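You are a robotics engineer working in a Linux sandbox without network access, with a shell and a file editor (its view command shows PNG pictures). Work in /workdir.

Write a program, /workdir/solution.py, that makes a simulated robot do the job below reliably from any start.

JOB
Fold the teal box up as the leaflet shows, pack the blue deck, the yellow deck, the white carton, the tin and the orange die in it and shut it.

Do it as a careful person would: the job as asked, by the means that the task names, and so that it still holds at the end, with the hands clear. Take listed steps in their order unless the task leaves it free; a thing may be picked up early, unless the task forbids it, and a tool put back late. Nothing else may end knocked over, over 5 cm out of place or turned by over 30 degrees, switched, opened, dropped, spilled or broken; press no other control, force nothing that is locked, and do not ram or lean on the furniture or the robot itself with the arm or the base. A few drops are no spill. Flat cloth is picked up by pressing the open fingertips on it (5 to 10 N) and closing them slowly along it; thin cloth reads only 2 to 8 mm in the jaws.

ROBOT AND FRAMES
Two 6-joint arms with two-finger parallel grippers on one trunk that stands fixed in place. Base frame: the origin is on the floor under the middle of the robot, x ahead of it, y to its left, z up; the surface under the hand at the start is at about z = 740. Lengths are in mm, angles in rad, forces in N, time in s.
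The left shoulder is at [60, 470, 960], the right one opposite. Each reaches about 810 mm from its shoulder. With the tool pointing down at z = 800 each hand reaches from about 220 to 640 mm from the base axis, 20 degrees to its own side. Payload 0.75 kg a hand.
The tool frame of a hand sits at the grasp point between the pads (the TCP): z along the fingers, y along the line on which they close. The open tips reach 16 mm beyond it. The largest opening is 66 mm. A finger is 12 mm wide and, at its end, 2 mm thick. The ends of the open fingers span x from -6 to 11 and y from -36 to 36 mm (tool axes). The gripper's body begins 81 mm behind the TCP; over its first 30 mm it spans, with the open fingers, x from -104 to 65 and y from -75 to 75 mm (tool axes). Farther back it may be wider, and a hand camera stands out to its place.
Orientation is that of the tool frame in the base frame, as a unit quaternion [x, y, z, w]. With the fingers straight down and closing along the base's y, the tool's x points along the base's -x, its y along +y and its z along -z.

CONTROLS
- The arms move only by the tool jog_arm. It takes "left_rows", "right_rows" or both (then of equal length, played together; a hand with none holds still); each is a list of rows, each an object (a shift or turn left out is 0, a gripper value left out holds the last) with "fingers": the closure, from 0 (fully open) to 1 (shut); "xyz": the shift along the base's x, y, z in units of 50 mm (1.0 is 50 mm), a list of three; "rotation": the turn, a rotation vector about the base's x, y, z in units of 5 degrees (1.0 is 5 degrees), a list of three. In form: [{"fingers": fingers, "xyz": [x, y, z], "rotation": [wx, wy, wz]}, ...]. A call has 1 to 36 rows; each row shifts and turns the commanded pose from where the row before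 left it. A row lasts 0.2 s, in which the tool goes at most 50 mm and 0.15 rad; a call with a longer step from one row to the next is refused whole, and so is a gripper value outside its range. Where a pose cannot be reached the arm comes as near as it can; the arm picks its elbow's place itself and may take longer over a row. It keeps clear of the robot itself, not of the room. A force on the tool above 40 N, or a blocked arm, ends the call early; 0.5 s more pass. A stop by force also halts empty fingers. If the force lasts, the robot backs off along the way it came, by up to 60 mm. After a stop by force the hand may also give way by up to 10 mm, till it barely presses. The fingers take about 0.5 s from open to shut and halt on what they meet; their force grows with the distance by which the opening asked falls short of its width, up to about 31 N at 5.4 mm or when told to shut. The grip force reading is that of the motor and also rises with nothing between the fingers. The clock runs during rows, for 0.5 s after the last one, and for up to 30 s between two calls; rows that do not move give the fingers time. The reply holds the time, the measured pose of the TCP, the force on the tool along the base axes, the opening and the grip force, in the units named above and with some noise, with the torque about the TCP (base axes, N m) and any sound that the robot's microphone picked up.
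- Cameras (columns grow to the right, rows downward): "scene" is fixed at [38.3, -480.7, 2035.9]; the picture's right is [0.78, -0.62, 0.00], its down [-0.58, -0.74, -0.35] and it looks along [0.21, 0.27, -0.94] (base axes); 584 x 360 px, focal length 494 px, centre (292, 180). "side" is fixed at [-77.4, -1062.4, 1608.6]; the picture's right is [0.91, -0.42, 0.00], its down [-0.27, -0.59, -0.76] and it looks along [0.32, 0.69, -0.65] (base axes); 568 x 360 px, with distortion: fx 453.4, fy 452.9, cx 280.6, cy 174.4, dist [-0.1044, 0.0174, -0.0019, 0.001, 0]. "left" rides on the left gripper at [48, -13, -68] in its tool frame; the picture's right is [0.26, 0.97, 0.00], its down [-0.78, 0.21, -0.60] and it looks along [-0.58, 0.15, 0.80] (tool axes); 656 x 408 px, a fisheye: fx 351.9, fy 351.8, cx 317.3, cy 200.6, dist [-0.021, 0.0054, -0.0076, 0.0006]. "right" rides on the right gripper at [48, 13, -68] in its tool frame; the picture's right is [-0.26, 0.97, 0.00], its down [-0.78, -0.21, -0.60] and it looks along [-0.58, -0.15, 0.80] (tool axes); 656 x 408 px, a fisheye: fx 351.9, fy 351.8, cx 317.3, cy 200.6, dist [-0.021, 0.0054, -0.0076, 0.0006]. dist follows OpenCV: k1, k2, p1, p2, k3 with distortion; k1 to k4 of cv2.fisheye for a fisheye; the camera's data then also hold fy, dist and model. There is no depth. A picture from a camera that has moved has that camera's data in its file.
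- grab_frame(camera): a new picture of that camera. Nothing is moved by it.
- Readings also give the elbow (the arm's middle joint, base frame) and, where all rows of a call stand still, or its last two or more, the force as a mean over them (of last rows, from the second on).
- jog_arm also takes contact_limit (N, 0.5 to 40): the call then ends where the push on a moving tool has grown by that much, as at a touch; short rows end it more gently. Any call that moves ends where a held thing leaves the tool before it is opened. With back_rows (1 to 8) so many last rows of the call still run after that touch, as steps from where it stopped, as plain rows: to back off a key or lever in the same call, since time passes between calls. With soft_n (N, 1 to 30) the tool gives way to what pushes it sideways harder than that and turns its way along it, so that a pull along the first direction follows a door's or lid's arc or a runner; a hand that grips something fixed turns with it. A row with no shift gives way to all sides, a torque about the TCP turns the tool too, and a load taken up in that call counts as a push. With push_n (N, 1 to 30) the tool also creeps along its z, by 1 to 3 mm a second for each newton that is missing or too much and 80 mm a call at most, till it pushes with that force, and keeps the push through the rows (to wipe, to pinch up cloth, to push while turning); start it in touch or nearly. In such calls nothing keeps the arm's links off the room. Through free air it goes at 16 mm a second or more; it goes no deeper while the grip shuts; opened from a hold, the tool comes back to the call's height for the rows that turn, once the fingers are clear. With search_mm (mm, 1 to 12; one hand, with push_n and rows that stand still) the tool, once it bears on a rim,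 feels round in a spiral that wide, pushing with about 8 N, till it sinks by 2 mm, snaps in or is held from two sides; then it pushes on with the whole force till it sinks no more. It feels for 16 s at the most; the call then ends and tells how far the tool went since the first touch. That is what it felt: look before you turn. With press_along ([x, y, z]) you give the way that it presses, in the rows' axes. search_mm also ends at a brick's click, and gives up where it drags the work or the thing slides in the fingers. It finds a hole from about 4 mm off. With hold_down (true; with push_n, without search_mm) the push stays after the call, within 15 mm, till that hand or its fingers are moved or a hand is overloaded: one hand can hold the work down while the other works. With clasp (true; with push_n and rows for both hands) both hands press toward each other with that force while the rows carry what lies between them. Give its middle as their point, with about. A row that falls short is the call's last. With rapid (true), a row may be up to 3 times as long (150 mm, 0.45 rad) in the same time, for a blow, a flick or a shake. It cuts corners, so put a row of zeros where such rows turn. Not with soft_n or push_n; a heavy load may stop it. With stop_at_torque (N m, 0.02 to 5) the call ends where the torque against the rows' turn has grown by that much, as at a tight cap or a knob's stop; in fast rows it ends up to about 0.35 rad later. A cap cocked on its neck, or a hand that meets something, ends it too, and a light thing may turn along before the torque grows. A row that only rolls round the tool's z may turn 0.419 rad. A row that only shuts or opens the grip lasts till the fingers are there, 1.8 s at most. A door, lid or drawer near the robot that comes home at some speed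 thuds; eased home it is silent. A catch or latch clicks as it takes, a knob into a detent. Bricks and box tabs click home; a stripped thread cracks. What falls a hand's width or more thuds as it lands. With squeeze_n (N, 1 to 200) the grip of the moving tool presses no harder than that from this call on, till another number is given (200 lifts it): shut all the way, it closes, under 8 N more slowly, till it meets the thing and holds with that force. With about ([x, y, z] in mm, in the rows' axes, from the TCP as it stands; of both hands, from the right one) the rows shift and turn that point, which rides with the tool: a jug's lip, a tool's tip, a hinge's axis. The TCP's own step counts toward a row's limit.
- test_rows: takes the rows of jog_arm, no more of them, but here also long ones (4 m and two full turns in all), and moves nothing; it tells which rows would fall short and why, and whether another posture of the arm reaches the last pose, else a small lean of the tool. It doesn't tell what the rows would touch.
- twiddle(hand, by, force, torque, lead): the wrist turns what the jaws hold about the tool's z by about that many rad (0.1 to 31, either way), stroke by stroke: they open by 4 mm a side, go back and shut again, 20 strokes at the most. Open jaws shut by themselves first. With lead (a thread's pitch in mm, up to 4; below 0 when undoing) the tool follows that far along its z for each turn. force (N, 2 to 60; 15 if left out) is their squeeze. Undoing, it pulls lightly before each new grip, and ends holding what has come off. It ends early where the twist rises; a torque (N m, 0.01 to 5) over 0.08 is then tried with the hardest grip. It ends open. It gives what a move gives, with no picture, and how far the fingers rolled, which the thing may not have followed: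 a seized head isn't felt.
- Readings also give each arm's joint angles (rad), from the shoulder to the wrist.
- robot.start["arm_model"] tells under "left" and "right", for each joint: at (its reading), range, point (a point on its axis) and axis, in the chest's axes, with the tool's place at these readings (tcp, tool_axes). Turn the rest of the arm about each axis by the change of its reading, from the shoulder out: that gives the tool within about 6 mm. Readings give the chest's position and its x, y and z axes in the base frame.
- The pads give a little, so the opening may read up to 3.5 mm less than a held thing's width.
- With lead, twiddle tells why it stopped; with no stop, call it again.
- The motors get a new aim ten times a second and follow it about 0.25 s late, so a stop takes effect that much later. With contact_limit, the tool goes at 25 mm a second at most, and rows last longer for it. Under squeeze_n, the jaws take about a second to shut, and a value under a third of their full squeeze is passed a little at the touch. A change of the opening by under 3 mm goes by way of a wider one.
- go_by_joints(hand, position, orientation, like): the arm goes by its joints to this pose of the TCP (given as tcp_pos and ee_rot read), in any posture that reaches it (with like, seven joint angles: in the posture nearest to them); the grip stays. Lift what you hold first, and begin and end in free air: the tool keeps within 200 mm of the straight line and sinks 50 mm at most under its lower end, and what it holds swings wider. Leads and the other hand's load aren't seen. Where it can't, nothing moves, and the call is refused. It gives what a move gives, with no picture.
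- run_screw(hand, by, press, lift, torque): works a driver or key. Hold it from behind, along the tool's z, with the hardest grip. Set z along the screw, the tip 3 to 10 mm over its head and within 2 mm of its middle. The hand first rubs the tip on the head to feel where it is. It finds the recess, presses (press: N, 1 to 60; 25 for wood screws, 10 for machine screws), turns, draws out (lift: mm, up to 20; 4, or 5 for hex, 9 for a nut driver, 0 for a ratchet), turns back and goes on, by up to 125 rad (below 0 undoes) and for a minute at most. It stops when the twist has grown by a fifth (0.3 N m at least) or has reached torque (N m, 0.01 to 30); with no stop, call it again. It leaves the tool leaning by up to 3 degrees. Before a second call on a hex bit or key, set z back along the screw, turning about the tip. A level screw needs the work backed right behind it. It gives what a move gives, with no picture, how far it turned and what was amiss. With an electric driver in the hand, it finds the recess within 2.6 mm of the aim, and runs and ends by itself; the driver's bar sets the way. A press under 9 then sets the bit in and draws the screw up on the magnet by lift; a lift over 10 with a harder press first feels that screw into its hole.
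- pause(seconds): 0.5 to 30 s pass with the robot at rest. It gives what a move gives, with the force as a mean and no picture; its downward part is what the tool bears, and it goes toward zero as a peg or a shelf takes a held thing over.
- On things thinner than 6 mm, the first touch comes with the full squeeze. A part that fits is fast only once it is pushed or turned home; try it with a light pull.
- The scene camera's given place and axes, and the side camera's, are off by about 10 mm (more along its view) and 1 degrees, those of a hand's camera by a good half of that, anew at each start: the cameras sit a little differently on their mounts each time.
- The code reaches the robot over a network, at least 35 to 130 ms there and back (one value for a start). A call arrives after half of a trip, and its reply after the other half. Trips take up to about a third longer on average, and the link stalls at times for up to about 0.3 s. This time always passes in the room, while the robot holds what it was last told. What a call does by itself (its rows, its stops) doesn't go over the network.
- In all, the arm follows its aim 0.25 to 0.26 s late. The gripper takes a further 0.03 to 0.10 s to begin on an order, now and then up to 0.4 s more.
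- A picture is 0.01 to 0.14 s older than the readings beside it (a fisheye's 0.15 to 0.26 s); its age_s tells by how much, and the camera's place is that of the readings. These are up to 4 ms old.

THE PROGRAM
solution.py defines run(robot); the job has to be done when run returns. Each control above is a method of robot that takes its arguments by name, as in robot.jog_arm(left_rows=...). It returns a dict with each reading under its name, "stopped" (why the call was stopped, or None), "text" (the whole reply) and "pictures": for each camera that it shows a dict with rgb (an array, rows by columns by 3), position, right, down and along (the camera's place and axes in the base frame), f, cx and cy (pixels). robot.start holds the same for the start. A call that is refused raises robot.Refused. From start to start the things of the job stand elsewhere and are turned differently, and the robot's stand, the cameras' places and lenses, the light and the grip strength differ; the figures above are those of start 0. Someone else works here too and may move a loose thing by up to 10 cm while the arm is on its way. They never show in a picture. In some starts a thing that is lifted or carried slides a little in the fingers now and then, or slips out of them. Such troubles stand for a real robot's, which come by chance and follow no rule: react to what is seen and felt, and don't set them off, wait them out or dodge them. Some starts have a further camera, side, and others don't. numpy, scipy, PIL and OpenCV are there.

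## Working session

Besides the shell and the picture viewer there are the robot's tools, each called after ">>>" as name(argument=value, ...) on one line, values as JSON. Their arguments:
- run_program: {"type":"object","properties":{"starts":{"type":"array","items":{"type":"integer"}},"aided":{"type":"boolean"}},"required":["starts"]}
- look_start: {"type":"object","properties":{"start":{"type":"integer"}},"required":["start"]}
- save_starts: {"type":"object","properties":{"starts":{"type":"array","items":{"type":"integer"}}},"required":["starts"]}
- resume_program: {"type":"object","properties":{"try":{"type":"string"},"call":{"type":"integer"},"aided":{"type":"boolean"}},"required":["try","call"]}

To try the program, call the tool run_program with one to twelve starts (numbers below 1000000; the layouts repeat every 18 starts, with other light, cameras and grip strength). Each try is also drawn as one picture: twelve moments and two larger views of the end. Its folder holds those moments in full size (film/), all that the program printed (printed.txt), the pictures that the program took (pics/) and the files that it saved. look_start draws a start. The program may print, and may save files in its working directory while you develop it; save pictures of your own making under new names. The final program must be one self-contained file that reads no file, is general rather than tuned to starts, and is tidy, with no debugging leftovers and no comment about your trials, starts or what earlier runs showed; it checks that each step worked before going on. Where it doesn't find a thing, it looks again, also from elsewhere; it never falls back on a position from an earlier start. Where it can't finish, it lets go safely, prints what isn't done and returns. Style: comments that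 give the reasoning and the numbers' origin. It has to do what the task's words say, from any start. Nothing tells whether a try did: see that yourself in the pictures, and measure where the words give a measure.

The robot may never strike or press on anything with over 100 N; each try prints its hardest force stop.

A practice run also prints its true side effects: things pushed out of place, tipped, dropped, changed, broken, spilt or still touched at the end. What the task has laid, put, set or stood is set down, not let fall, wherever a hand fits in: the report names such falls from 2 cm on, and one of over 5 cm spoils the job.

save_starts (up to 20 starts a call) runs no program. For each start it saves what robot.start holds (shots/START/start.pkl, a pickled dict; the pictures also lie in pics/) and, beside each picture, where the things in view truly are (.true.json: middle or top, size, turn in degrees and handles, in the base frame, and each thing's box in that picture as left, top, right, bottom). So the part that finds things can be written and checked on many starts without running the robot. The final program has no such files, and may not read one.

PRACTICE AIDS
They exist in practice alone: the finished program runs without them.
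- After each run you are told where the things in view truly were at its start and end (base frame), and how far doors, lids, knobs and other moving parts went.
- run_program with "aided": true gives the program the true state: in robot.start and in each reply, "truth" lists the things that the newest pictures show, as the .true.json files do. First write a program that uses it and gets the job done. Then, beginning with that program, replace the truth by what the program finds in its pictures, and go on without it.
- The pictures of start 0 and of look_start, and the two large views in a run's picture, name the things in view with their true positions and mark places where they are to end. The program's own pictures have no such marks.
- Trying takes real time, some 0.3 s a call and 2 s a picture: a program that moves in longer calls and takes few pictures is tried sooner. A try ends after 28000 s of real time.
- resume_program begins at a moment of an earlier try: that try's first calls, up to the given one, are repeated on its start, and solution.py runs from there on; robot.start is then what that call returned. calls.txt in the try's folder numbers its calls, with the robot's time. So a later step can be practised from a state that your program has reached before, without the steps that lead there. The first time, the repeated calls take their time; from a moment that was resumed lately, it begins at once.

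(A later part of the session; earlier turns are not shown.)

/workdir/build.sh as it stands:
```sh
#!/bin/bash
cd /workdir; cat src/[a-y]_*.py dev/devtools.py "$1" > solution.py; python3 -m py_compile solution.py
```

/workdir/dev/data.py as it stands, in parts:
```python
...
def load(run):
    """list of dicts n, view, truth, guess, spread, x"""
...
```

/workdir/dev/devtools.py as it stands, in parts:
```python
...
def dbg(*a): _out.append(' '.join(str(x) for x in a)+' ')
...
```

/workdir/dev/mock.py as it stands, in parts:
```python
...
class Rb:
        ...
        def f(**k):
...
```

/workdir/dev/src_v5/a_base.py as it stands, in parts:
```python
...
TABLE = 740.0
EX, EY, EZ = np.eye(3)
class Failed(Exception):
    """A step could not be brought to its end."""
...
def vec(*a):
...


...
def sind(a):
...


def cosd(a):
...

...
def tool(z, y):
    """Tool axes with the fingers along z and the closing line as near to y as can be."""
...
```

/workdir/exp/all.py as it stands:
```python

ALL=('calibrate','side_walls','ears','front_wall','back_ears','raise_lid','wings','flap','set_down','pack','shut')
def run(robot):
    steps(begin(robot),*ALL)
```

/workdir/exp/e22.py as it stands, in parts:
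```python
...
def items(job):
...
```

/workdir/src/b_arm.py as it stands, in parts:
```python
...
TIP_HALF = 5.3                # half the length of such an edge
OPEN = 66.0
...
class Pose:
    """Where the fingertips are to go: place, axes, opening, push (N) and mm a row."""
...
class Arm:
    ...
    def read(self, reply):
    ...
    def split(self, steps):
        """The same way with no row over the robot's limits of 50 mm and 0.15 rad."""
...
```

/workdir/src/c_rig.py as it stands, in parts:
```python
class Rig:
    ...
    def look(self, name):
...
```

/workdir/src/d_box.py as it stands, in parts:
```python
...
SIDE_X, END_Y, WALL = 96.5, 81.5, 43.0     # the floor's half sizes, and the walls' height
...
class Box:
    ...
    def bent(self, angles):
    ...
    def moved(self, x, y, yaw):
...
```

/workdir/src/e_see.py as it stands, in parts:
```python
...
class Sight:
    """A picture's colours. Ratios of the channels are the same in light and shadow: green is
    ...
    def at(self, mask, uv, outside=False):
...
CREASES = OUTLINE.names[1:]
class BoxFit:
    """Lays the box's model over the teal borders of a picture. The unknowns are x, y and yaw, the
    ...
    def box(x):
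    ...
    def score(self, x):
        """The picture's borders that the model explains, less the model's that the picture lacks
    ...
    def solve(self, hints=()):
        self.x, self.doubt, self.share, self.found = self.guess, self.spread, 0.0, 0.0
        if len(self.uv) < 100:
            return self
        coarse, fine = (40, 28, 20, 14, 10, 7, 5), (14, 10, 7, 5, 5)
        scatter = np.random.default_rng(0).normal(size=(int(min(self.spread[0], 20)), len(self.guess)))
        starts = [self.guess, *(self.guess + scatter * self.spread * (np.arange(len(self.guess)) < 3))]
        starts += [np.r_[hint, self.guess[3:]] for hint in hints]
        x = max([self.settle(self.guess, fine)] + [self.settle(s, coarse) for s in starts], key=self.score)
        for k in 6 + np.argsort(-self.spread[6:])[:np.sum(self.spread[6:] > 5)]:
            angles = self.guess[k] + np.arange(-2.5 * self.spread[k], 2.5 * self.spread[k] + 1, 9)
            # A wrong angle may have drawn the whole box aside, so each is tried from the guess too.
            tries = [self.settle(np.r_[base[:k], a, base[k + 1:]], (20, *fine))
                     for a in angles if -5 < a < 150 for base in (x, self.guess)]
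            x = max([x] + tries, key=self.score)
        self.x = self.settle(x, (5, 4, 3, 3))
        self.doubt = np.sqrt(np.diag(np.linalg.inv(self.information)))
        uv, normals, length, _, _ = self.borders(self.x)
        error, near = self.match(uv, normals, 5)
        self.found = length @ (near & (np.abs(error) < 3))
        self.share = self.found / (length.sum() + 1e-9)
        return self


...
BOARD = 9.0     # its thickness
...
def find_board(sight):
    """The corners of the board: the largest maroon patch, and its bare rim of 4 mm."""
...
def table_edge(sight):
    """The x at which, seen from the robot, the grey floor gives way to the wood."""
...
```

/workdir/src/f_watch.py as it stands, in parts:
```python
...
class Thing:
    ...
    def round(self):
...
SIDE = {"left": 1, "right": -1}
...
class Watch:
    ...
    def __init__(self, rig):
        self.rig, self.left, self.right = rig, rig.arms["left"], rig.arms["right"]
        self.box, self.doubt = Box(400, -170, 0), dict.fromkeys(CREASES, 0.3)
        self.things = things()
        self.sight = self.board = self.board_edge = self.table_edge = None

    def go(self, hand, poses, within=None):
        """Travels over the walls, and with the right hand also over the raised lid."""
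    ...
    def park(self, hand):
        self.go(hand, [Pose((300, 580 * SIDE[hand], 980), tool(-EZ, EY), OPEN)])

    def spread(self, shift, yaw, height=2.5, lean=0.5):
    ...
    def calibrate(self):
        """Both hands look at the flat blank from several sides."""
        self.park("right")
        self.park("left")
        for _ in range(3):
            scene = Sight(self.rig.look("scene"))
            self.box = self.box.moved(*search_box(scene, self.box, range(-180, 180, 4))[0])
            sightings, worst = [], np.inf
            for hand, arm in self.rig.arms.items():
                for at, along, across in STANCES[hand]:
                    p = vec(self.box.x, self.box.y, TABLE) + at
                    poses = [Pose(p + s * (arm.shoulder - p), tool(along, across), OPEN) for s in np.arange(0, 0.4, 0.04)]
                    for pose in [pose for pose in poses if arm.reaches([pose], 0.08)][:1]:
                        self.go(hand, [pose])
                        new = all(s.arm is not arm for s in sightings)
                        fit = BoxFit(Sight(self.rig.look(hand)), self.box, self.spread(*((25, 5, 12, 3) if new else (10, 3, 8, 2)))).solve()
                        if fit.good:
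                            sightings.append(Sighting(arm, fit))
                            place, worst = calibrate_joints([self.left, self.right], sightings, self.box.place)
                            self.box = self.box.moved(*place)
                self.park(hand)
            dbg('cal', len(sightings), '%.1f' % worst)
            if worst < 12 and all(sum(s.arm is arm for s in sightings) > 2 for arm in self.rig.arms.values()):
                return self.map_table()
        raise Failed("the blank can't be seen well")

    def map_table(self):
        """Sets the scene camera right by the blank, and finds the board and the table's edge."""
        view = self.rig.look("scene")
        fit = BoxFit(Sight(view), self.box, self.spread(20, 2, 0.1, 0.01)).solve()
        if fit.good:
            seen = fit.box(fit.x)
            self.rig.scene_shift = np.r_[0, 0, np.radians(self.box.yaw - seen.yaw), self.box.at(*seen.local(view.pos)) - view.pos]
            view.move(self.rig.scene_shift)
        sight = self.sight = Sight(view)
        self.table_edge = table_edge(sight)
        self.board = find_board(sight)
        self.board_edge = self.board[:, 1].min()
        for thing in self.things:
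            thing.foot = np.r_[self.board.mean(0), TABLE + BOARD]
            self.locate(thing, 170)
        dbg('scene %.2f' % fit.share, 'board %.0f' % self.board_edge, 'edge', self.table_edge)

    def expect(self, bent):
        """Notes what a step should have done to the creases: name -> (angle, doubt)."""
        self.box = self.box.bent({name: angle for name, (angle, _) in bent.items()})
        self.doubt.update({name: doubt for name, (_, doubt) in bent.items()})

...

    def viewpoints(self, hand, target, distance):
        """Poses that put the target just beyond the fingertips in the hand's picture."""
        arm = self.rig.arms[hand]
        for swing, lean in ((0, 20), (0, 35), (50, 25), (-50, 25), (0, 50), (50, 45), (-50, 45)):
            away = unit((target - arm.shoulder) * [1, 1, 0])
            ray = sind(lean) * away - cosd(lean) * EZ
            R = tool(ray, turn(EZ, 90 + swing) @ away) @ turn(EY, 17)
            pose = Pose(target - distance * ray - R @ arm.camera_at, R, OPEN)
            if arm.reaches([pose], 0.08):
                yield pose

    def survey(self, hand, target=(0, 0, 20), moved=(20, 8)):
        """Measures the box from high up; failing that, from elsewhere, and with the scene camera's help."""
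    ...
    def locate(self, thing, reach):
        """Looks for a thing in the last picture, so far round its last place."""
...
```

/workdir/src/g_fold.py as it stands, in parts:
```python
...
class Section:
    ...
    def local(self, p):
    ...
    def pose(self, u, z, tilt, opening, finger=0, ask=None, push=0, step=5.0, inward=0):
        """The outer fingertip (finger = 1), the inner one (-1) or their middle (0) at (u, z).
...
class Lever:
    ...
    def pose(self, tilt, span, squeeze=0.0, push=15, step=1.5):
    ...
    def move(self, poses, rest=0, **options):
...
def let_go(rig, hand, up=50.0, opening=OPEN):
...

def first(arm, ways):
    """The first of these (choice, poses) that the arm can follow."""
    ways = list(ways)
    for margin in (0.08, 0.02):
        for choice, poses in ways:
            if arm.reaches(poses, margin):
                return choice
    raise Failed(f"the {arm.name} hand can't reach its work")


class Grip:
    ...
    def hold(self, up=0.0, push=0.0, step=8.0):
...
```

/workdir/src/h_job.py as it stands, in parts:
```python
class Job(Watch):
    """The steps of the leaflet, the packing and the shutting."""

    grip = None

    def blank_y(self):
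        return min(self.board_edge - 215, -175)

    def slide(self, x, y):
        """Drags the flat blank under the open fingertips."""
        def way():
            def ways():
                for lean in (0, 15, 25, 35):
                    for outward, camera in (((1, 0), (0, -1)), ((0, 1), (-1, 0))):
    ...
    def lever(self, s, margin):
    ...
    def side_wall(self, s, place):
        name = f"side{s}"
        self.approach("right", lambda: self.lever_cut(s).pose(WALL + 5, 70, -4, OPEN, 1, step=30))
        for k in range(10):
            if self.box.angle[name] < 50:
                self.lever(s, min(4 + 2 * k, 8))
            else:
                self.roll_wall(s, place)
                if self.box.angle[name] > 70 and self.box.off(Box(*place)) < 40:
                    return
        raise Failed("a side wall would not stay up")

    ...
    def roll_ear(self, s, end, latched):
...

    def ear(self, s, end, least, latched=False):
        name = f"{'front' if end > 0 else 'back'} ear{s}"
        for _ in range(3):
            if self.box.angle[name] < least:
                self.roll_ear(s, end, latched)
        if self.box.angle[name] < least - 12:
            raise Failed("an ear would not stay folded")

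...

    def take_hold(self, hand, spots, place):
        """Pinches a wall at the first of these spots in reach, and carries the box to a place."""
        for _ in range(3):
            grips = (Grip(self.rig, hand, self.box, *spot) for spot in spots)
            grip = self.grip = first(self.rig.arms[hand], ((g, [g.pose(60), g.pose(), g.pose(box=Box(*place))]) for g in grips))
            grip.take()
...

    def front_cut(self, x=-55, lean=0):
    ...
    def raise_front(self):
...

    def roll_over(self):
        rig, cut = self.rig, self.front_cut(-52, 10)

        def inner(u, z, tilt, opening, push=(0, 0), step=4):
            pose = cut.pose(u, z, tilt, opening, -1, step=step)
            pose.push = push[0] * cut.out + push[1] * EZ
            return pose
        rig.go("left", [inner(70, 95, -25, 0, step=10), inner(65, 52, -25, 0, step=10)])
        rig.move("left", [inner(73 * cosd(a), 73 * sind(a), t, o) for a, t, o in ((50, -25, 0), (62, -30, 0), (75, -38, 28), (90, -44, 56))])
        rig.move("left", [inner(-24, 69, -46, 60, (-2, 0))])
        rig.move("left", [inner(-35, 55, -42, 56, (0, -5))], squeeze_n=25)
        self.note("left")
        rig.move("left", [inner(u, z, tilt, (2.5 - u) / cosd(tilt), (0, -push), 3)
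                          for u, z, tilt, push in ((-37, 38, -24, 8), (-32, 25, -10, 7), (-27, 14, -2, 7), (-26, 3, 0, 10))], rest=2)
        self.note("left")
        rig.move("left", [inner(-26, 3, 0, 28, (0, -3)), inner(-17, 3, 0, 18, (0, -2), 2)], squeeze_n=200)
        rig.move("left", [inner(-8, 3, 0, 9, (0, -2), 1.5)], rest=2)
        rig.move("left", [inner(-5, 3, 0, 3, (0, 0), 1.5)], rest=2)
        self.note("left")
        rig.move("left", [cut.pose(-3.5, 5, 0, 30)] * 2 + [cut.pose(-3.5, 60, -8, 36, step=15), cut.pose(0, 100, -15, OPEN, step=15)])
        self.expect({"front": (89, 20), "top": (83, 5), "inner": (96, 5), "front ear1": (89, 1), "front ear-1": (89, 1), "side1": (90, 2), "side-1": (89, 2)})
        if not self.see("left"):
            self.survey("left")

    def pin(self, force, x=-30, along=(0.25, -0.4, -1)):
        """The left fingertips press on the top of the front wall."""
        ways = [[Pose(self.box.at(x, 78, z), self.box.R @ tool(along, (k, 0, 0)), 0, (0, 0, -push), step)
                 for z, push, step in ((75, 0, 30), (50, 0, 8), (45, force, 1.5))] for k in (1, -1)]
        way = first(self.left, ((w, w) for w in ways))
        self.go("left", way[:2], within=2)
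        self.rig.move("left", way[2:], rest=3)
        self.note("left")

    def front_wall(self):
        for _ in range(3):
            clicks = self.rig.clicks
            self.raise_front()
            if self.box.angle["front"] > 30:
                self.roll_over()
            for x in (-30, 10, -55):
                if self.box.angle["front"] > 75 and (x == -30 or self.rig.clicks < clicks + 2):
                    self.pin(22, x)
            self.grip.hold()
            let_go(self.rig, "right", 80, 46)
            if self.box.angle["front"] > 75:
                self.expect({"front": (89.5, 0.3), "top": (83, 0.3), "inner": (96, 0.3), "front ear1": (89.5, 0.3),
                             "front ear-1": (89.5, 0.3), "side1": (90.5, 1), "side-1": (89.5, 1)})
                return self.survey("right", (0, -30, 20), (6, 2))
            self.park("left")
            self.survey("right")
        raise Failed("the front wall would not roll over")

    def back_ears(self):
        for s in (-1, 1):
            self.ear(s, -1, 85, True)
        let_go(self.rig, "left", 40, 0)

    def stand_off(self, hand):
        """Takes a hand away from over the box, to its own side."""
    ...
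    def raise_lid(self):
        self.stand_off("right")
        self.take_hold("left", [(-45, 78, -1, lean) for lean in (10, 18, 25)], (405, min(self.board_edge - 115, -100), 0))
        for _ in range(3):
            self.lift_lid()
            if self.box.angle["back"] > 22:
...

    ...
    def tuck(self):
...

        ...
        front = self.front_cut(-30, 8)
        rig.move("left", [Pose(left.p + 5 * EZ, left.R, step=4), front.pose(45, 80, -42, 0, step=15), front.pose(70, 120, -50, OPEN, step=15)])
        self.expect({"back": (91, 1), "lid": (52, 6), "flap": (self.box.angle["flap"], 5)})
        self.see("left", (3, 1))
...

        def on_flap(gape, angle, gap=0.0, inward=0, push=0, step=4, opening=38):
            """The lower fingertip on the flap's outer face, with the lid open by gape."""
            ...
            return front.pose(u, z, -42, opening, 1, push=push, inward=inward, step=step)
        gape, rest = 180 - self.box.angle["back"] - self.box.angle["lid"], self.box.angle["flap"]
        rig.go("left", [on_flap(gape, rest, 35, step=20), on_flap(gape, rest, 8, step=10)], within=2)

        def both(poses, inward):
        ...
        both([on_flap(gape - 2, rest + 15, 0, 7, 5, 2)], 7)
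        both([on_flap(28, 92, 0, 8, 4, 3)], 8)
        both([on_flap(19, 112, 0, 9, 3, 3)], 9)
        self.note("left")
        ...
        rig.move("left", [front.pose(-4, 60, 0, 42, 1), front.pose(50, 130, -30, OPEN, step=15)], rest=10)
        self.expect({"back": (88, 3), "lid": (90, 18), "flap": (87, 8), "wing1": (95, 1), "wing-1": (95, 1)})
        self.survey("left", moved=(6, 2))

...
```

```bash
cd /workdir; python3 - <<'E'
import re
def sub(path,a,b,n=1):
    s=open(path).read(); assert s.count(a)>=1,(path,a); open(path,'w').write(s.replace(a,b,n))
def between(path,a,b,new):
    s=open(path).read(); i=s.index(a); j=s.index(b,i) if b else len(s); open(path,'w').write(s[:i]+new+s[j:])
W,J,G='src/f_watch.py','src/h_job.py','src/g_fold.py'
between(W,'    def expect(','    def viewpoints(','''    def expect(self, bent, otherwise=None):
        """Notes what a step should have done to the creases, as name -> (angle, doubt), and
        the angles to which they spring back where it has failed."""
        self.box = self.box.bent({name: angle for name, (angle, _) in bent.items()})
        self.doubt.update({name: doubt for name, (_, doubt) in bent.items()})
        self.otherwise = otherwise

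    def see(self, hand, moved=(4, 1.5), hints=()):
        """Measures the box from where the hand is, given by how much it may have shifted and
        turned. Tells whether the picture showed it, with all creases that were in doubt."""
        self.sight = Sight(self.rig.look(hand))
        boxes = [self.box] + ([self.box.bent(self.otherwise)] if self.otherwise else [])
        fit = self.fit = max((BoxFit(self.sight, box, self.spread(*moved)).solve(hints) for box in boxes), key=lambda f: f.worth)
        if not fit.good or fit.doubt[6:].max() > 9:
            return False
        self.box, self.otherwise = fit.box(fit.x), None
        self.doubt = {name: min(self.doubt[name], max(doubt, 2.5), 5) for name, doubt in zip(CREASES, fit.doubt[6:])}
        return True

''')
sub(W,'self.sight = self.board = ','self.otherwise = self.sight = self.board = ')
sub('src/e_see.py','self.x, self.doubt, self.share, self.found = self.guess, self.spread, 0.0, 0.0','self.x, self.doubt, self.share, self.found, self.worth = self.guess, self.spread, 0.0, 0.0, -np.inf')
sub('src/e_see.py','''        self.share = self.found / (length.sum() + 1e-9)
''','''        self.share, self.worth = self.found / (length.sum() + 1e-9), self.score(self.x)
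''')
sub(G,'''    raise Failed(f"the {arm.name} hand can't reach its work")''','''    raise OutOfReach(f"the {arm.name} hand can't reach its work")''')
sub(G,'''def first(arm, ways):''','''class OutOfReach(Failed):
    """Found in planning, before the hand has moved."""


def first(arm, ways):''')
sub(J,'self.lever(s, min(4 + 2 * k, 8))','self.lever(s, min(5.5 + 1.5 * s + 2 * k, 9))')
between(J,'    def ear(self','    def take_hold(','''    def square(self, x):
        """Sets the loose box straight, by a side wall."""
        self.take_hold("right", [(s * SIDE_X, -10, camera, -camera * lean) for lean in (0, 15, 25, 35)
                                 for s in (1, -1) for camera in (-1, 1)], (x, self.blank_y(), 0))
        let_go(self.rig, "right", 70, 46)
        self.survey("right", moved=(12, 4))

    def ear(self, s, end, least, latched=False):
        name = f"{'front' if end > 0 else 'back'} ear{s}"
        for _ in range(4):
            if self.box.angle[name] < least:
                try:
                    self.roll_ear(s, end, latched)
                except OutOfReach:
                    if latched:
                        raise
                    self.square(395 - 12 * s)
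        if self.box.angle[name] < least - 12:
            raise Failed("an ear would not stay folded")

    def ears(self):
        self.ear(1, 1, 62)
        ears = [(1, -1), (-1, -1), (-1, 1)]
        while ears:
            # The loose box turns along with an ear, so the next one is to turn it back.
            ears.sort(key=lambda ear: ear[0] * ear[1] * self.box.yaw)
            self.ear(*ears.pop(0), 62)

''')
between(J,'    def roll_over(self','    def pin(self','''    def roll_over(self):
        rig, cut, clicks = self.rig, self.front_cut(-52, 10), self.rig.clicks

        def inner(u, z, tilt, opening, down=0, inward=0, step=4):
            return cut.pose(u, z, tilt, opening, -1, push=down, inward=inward, step=step)
        if self.box.angle["inner"] < 30:
            rig.go("left", [inner(70, 95, -25, 0, step=10), inner(65, 52, -25, 0, step=10)])
            rig.move("left", [inner(73 * cosd(a), 73 * sind(a), t, o) for a, t, o in ((50, -25, 0), (62, -30, 0), (75, -38, 28), (90, -44, 56))])
            rig.move("left", [inner(-24, 69, -46, 60, inward=2)])
        else:
            rig.go("left", [cut.pose(52, z, -42, 62, 1, step=15) for z in (70, 16)])
            rig.move("left", [cut.pose(2 + 25 * cosd(a), 25 * sind(a), -42, 62, 1, inward=2, step=4) for a in (35, 55, 75, 88)])
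        rig.move("left", [inner(-35, 55, -42, 56, 5)], squeeze_n=25)
        rig.move("left", [inner(u, z, tilt, (2.5 - u) / cosd(tilt), down, step=3)
                          for u, z, tilt, down in ((-37, 38, -24, 8), (-32, 25, -10, 7), (-24, 15, -2, 6))], rest=2)
        self.note("left")
        rig.move("left", [inner(-16, 11, 0, 18, 6, step=2), inner(-8, 8, 0, 9, 6, step=1.5), inner(-5, 6, 0, 3, 8, step=1)], rest=3, squeeze_n=200)
        self.note("left")
        for squeeze in (10, 20):
            if rig.clicks < clicks + 2:
                rig.move("left", [inner(-11, 6, 0, 15), inner(-11, 15, 0, 15), inner(-5, 13, 0, 3)], rest=5, squeeze_n=squeeze)
                rig.move("left", [inner(-5, 5, 0, 3, 15, step=1.5)], rest=2)
                self.note("left")
        rig.move("left", [cut.pose(-3.5, 6, 0, 30)] * 2, squeeze_n=200)
        self.check_front()

    def check_front(self):
        cut = self.front_cut(-52, 10)
        self.rig.move("left", [cut.pose(-3.5, 60, -8, 36, step=15), cut.pose(0, 100, -15, OPEN, step=15)])
        self.expect({"front": (89, 8), "top": (83, 8), "inner": (96, 8), "front ear1": (87, 3), "front ear-1": (88, 3),
                     "side1": (89, 3), "side-1": (89, 2)}, {"front": 48, "top": 54, "inner": 60, "side1": 83})
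        if not self.see("left"):
            self.survey("left")

''')
between(J,'    def front_wall(self','    def back_ears(','''    def front_wall(self):
        rig, clicks, pressed = self.rig, self.rig.clicks, False
        for _ in range(8):
            if self.box.angle["front"] < 22:
                self.raise_front()
                if self.box.angle["front"] < 22:
                    self.grip.hold()
                    let_go(rig, "right", 80, 46)
            elif self.box.angle["front"] < 75:
                self.roll_over()
                pressed = False
            else:
                self.pin(22)
                if rig.clicks >= clicks + 2 or pressed:
                    self.grip.hold()
                    let_go(rig, "right", 80, 46)
                    self.expect({"front": (89.5, 0.3), "top": (83, 0.3), "inner": (96, 0.3), "front ear1": (89.5, 0.3),
                                 "front ear-1": (89.5, 0.3), "side1": (90.5, 1), "side-1": (89.5, 1)})
                    return self.survey("right", (0, -30, 20), (6, 2))
                self.check_front()
                pressed = True
        raise Failed("the front wall would not roll over")

''')
sub(J,'''        self.stand_off("right")
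        self.pin(22, along=(0.2, -0.8, -1))
''','''        self.stand_off("right")
        if self.gape > 45:
            self.pin(22, along=(0.2, -0.8, -1))
''')
sub(J,'''        rig.move("left", [Pose(left.p + 5 * EZ, left.R, step=4), front.pose(45, 80, -42, 0, step=15), front.pose(70, 120, -50, OPEN, step=15)])
        self.expect({"back": (91, 1), "lid": (52, 6), "flap": (self.box.angle["flap"], 5)})''','''        if self.gape > 45:
            rig.move("left", [Pose(left.p + 5 * EZ, left.R, step=4), front.pose(45, 80, -42, 0, step=15)])
        rig.move("left", [front.pose(70, 120, -50, OPEN, step=15)])
        self.expect({"back": (91, 1), "lid": (max(52, 89 - self.gape), 6), "flap": (self.box.angle["flap"], 5)})''')
sub(J,'''        gape, rest = 180 - self.box.angle["back"] - self.box.angle["lid"], self.box.angle["flap"]''','''        gape, rest = self.gape, self.box.angle["flap"]''')
sub(J,'''        both([on_flap(28, 92, 0, 8, 4, 3)], 8)
        both([on_flap(19, 112, 0, 9, 3, 3)], 9)''','''        both([on_flap(min(gape, 28), 92, 0, 8, 4, 3)], 8)
        both([on_flap(min(gape, 19), 112, 0, 9, 3, 3)], 9)''')
between(J,'''        self.expect({"back": (88, 3), "lid": (90, 18)''',None,'''        self.check_lid()

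    @property
    def gape(self):
        """How far the lid stands open, in degrees."""
        return 180 - self.box.angle["back"] - self.box.angle["lid"]

    def check_lid(self):
        self.expect({"back": (88, 6), "lid": (88, 14), "flap": (87, 8), "wing1": (93, 3), "wing-1": (93, 3)},
                    {"back": 58, "lid": 50, "flap": 68})
        self.survey("left", moved=(6, 2))

    def press_lid(self):
        front = self.front_cut(-30, 8)
        self.go("left", [front.pose(-22, z, -10, 0, step=s) for z, s in ((120, 30), (88, 10))], within=3)
        self.rig.move("left", [front.pose(-18, 46, -10, 0, push=10, step=3)], rest=3)
        self.rig.move("left", [front.pose(-18, 110, -10, OPEN, step=15)], rest=10)
        self.check_lid()

    def shut(self):
        for _ in range(4):
            if self.gape > 13:
                self.tuck()
            elif self.gape > 3:
                self.press_lid()
        if self.gape > 5:
            raise Failed("the lid would not stay shut")
        self.park("left")
        self.park("right")
''')
E
cat dev/mock.py | head -60; cat dev/mockall.sh
```

```text
# dry run: perfect arms, truth for vision.  mock.py START
import sys,os,pickle,runpy,numpy as np,io,contextlib,json
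os.makedirs('/tmp/mock',exist_ok=True); os.chdir('/tmp/mock')
G=runpy.run_path('/workdir/solution.py'); G=G['run'].__globals__
s=int(sys.argv[1]); st=pickle.load(open(f'/workdir/shots/{s}/start.pkl','rb'))
th={}
for c in ['scene','side','left','right']:
    for t in json.load(open(f'/workdir/shots/{s}/pics/000_{c}.true.json'))['things']: th[t['name']]=t
class Rb:
    start=st
    class Refused(Exception): pass
    def __getattr__(s,n):
        def f(**k):
            for h in('left','right'):
                rows=k.get(h+'_rows',[]); assert len(rows)<=36
                for r in rows: assert np.linalg.norm(r['xyz'])<1 and np.linalg.norm(r['rotation'])*5<8.59,r
            return dict(stopped=None,text='',pictures={k['camera']:st['pictures'][k['camera']]} if 'camera' in k else {})
        return f
play=G['Rig'].play
def play2(self,plans,**o):
    r=play(self,plans,**o)
    for h in plans:
        a=self.arms[h]; a.q=a.order+a.droop(a.q)-a.slack-a.give(a.q,a.push); a.opening=a.opening_asked; a.grip=10
    return r
G['Rig'].play=play2; G['MOCK']=True; G['calibrate_mount']=lambda *a,**k:None; G['save']=lambda *a:None; G['Sight']=lambda v:None
W=G['Watch']
def cal(j):
    t=th['teal box']; j.box=G['Box'](*t['centre'][:2],G['wrap'](t['yaw']-180))
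    j.board_edge=[2,14,4,8,158,-105,97,53,53,58,58,51,99,51,152,42,8,58][s]; j.table_edge=[232,230,182,232,282,226,182,182,230,186,286,186,186,186,182,186,286,190][s]
    for t in j.things: u=th[t.name]; t.foot=np.r_[u['centre'][:2],749.]; t.yaw=u['yaw']
    j.park('left'); j.park('right')
REAL={55:81,45:56,85:91}
def see(j,hand,*a,**k):
    for n,d in j.doubt.items():
        if d>=12 and 'side' not in n:
            a=j.box.angle[n]; j.box.angle[n]=72 if 'wing' in n and a==55 else 92 if 'back ear' in n and a>60 else REAL.get(a,a)
        j.doubt[n]=min(d,3)
    return True
W.calibrate=cal; W.see=see; W.locate=lambda *a:True
vp=W.viewpoints
def vp2(j,h,t,d):
    r=list(vp(j,h,t,d))
    if not r: print('noview',h,t.round(),end=' ')
    return r
W.viewpoints=vp2
G['run'](Rb()); print('mock ok')
#!/bin/bash
for s in ${@:-$(seq 0 17)}; do echo $s; done | xargs -P2 -I{} sh -c 'echo {} $(OMP_NUM_THREADS=1 python3 /workdir/dev/mock.py {} 2>&1 | grep -E "mock ok|noview|Error|Failed|, in " | tail -4 | sed "s/.*line //; s/sol.//" | tr "\n" " " | cut -c1-220)' | sort -n
```

```bash
cd /workdir; ./build.sh exp/all.py; python3 - <<'E'
import json,cv2,numpy as np
th={}
for c in ['scene','side','left','right']:
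    for t in json.load(open(f'/workdir/shots/5/pics/000_{c}.true.json'))['things']: th[t['name']]=t
for n,t in th.items():
    if not n.startswith('teal box '): print(n,np.round(t['centre']),np.round(t.get('size',0)),t.get('yaw'))
cv2.imwrite('/tmp/a.png',np.hstack([cv2.resize(cv2.imread(f'shots/5/pics/000_{c}.png'),(800,500),interpolation=cv2.INTER_CUBIC) for c in ('scene','side')]))
E
sed -n '/^def find_board/,/^def search_thing/p' src/e_see.py
```

```text
teal box [ 368. -314.  741.] [193. 163.   3.] -178.0
blue deck [468. -48. 758.] [53. 73. 19.] -175.0
yellow deck [372. -52. 758.] [53. 73. 19.] 178.0
white carton [368.  48. 762.] [42. 56. 26.] -173.0
tin [464.  52. 761.] [47. 47. 24.] -178.0
orange die [412. 140. 761.] [25. 25. 25.] -164.0
red parts board [416.  45. 744.] [200. 300.   9.] -178.0
def find_board(sight):
    """The corners of the board: the largest maroon patch, and its bare rim of 4 mm."""
    plan = Plan(sight, *WORKSPACE, 2, TABLE + BOARD)
    patches = outlines(opened(plan.of(maroon(sight)), 3))
    if not patches:
        raise Failed("the board can't be seen")
    centre, size, yaw = cv2.minAreaRect(max(patches, key=cv2.contourArea))
    return (plan.low + plan.cell * cv2.boxPoints((centre, np.add(size, 4), yaw))[:, ::-1]).astype(np.float32)


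def table_edge(sight):
    """The x at which, seen from the robot, the grey floor gives way to the wood."""
    plan = Plan(sight, (150, -480), (360, 300), 4)
    wood = plan.of((sight.blue < -0.14) | sight.teal | maroon(sight)).sum(1) / (plan.known.sum(1) + 1)
    return 150 + 4 * np.argmin(np.cumsum(wood - 0.5))


def search_thing(sight, thing, foot, reach, table_edge):
```

View /tmp/a.png

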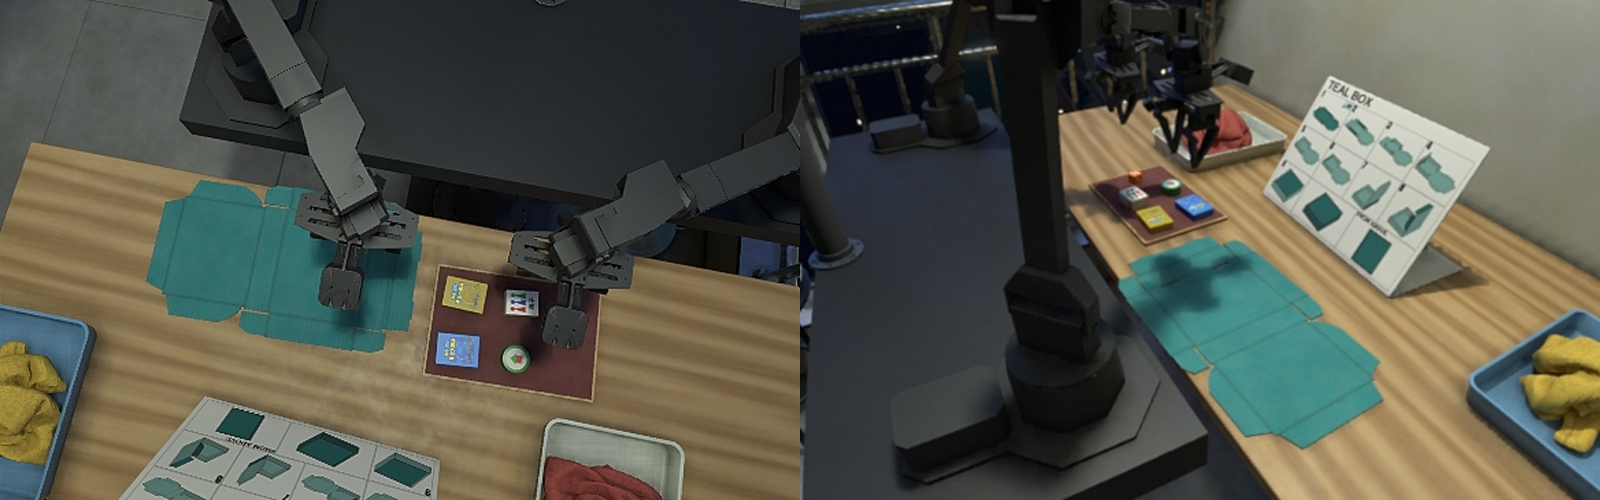

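```bash
cd /workdir; cat > dev/ed.py <<'E'
def sub(path,a,b,n=1):
    s=open(path).read(); assert s.count(a)>=1,(path,a); open(path,'w').write(s.replace(a,b,n))
def between(path,a,b,new):
    s=open(path).read(); i=s.index(a); j=s.index(b,i) if b else len(s); open(path,'w').write(s[:i]+new+s[j:])
A,B,C,D,E,W,G,J=['/workdir/src/'+n+'.py' for n in 'a_base b_arm c_rig d_box e_see f_watch g_fold h_job'.split()]
E
python3 - <<'EOF'
exec(open('/workdir/dev/ed.py').read())
sub(W,'                return self.map_table()','''                self.align_scene()
                return self.map_table()''')
between(W,'    def map_table(','    def expect(','''    def align_scene(self):
        """Sets the scene camera right by the blank."""
        view = self.rig.look("scene")
        fit = BoxFit(Sight(view), self.box, self.spread(20, 2, 0.1, 0.01)).solve()
        if fit.good:
            seen = fit.box(fit.x)
            self.rig.scene_shift = np.r_[0, 0, np.radians(self.box.yaw - seen.yaw), self.box.at(*seen.local(view.pos)) - view.pos]
        dbg('scene %.2f' % fit.share)

    def map_board(self):
        self.park("right")
        self.park("left")
        self.sight = Sight(self.rig.look("scene"))
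        self.board = find_board(self.sight)
        self.board_edge = self.board[:, 1].min()
        dbg('board', self.board.mean(0), '%.0f' % self.board_edge)

    def map_table(self):
        """Finds the board, the things on it and the table's edge."""
        self.map_board()
        self.table_edge = table_edge(self.sight)
        for thing in self.things:
            thing.foot = np.r_[self.board.mean(0), TABLE + BOARD]
            self.locate(thing, 170)
        dbg('edge', self.table_edge)

''')
sub(W,'''        self.go(hand, [Pose((300, 580 * SIDE[hand], 980), tool(-EZ, EY), OPEN)])''','''        pose = Pose((300, 580 * SIDE[hand], 980), tool(-EZ, EY), OPEN)
        if np.linalg.norm(self.rig.arms[hand].p - pose.p) > 30:
            self.go(hand, [pose])''')
sub(J,'''    grip = None

''','''    grip = board_home = None

    def shove(self, hand, start, end, z):
        """Pushes something away from the hand's side with both open fingertips, from their
        leading edge at start to end."""
        ahead = -SIDE[hand] * EY
        ways = [[Pose(vec(*p, TABLE + z + up + TIP_HALF * sind(lean)) - TIP_HALF * ahead, tool(sind(lean) * ahead - cosd(lean) * EZ, k * EX), OPEN, step=step)
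                 for p, up, step in ((start, 70, 30), (start, 0, 12), (end, 0, 6), (end - 15 * ahead[:2], 0, 8), (end - 15 * ahead[:2], 70, 20))]
                for lean in (15, 25, 35, 45) for k in (1, -1)]
        way = first(self.rig.arms[hand], ((w, w) for w in ways))
        self.go(hand, way[:2], within=1.5)
        self.rig.move(hand, way[2:])

    def make_room(self):
        for _ in range(3):
            if self.board_edge < -10:
                middle = self.board.mean(0)
                self.board_home = middle if self.board_home is None else self.board_home
                self.shove("right", vec(middle[0], self.board_edge - 20), vec(middle[0] - 10, 5), 4.5)
                self.map_table()

    def put_board_back(self):
        for _ in range(0 if self.board_home is None else 3):
            self.map_board()
            shift = self.board_home - self.board.mean(0)
            if np.linalg.norm(shift) < 25:
                return
            front = self.box.at(0, END_Y)[:2]
            if front[1] > self.board_edge + shift[1] - 10:
                self.shove("left", front + (0, 20), vec(front[0], self.board_edge + shift[1] - 20), 22)
                self.box = self.box.moved(self.box.x, self.board_edge + shift[1] - 20 - END_Y, self.box.yaw)
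                self.survey("left")
            far = self.board[np.argsort(self.board[:, 1])[2:]].mean(0)
            self.shove("left", far + (0, 20), far + shift, 4.5)

''')
sub(J,'''            raise Failed("the lid would not stay shut")
        self.park("left")
        self.park("right")
''','''            raise Failed("the lid would not stay shut")

    def finish(self):
        self.put_board_back()
        self.park("left")
        self.park("right")
''')
sub('/workdir/exp/all.py',"'calibrate',","'calibrate','make_room',")
sub('/workdir/exp/all.py',"'shut'","'shut','finish'")
sub('/workdir/dev/mock.py',"    j.park('left'); j.park('right')","""    j.park('left'); j.park('right')
    c=th['red parts board']['centre']; j.board=np.array([[c[0]+a,j.board_edge+b] for a in (-100,100) for b in (0,300)],float)
def mt(j):
    d=-9-j.board_edge; j.board_edge+=d; j.board[:,1]+=d
    for t in j.things: t.foot[1]+=d
W.map_table=mt; W.map_board=lambda j:(j.park('left'),j.park('right'))""")
EOF
./build.sh exp/all.py; time dev/mockall.sh 5 0 2 6 4 14
```

```text
0 mock ok
2 mock ok
4 mock ok
5 mock ok
6 2015, in run 2006, in steps 32, in cal KeyError: 'red parts board'
14 2015, in run 2006, in steps 32, in cal KeyError: 'red parts board'
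real	0m21.002s
user	0m38.990s
sys	0m0.255s
```

```bash
cd /workdir; sed -i "s/c=th\['red parts board'\]\['centre'\]/c=th.get('red parts board',th['white carton'])['centre']/" dev/mock.py; dev/mockall.sh 6 14
```

```text
6 mock ok
14 mock ok
```

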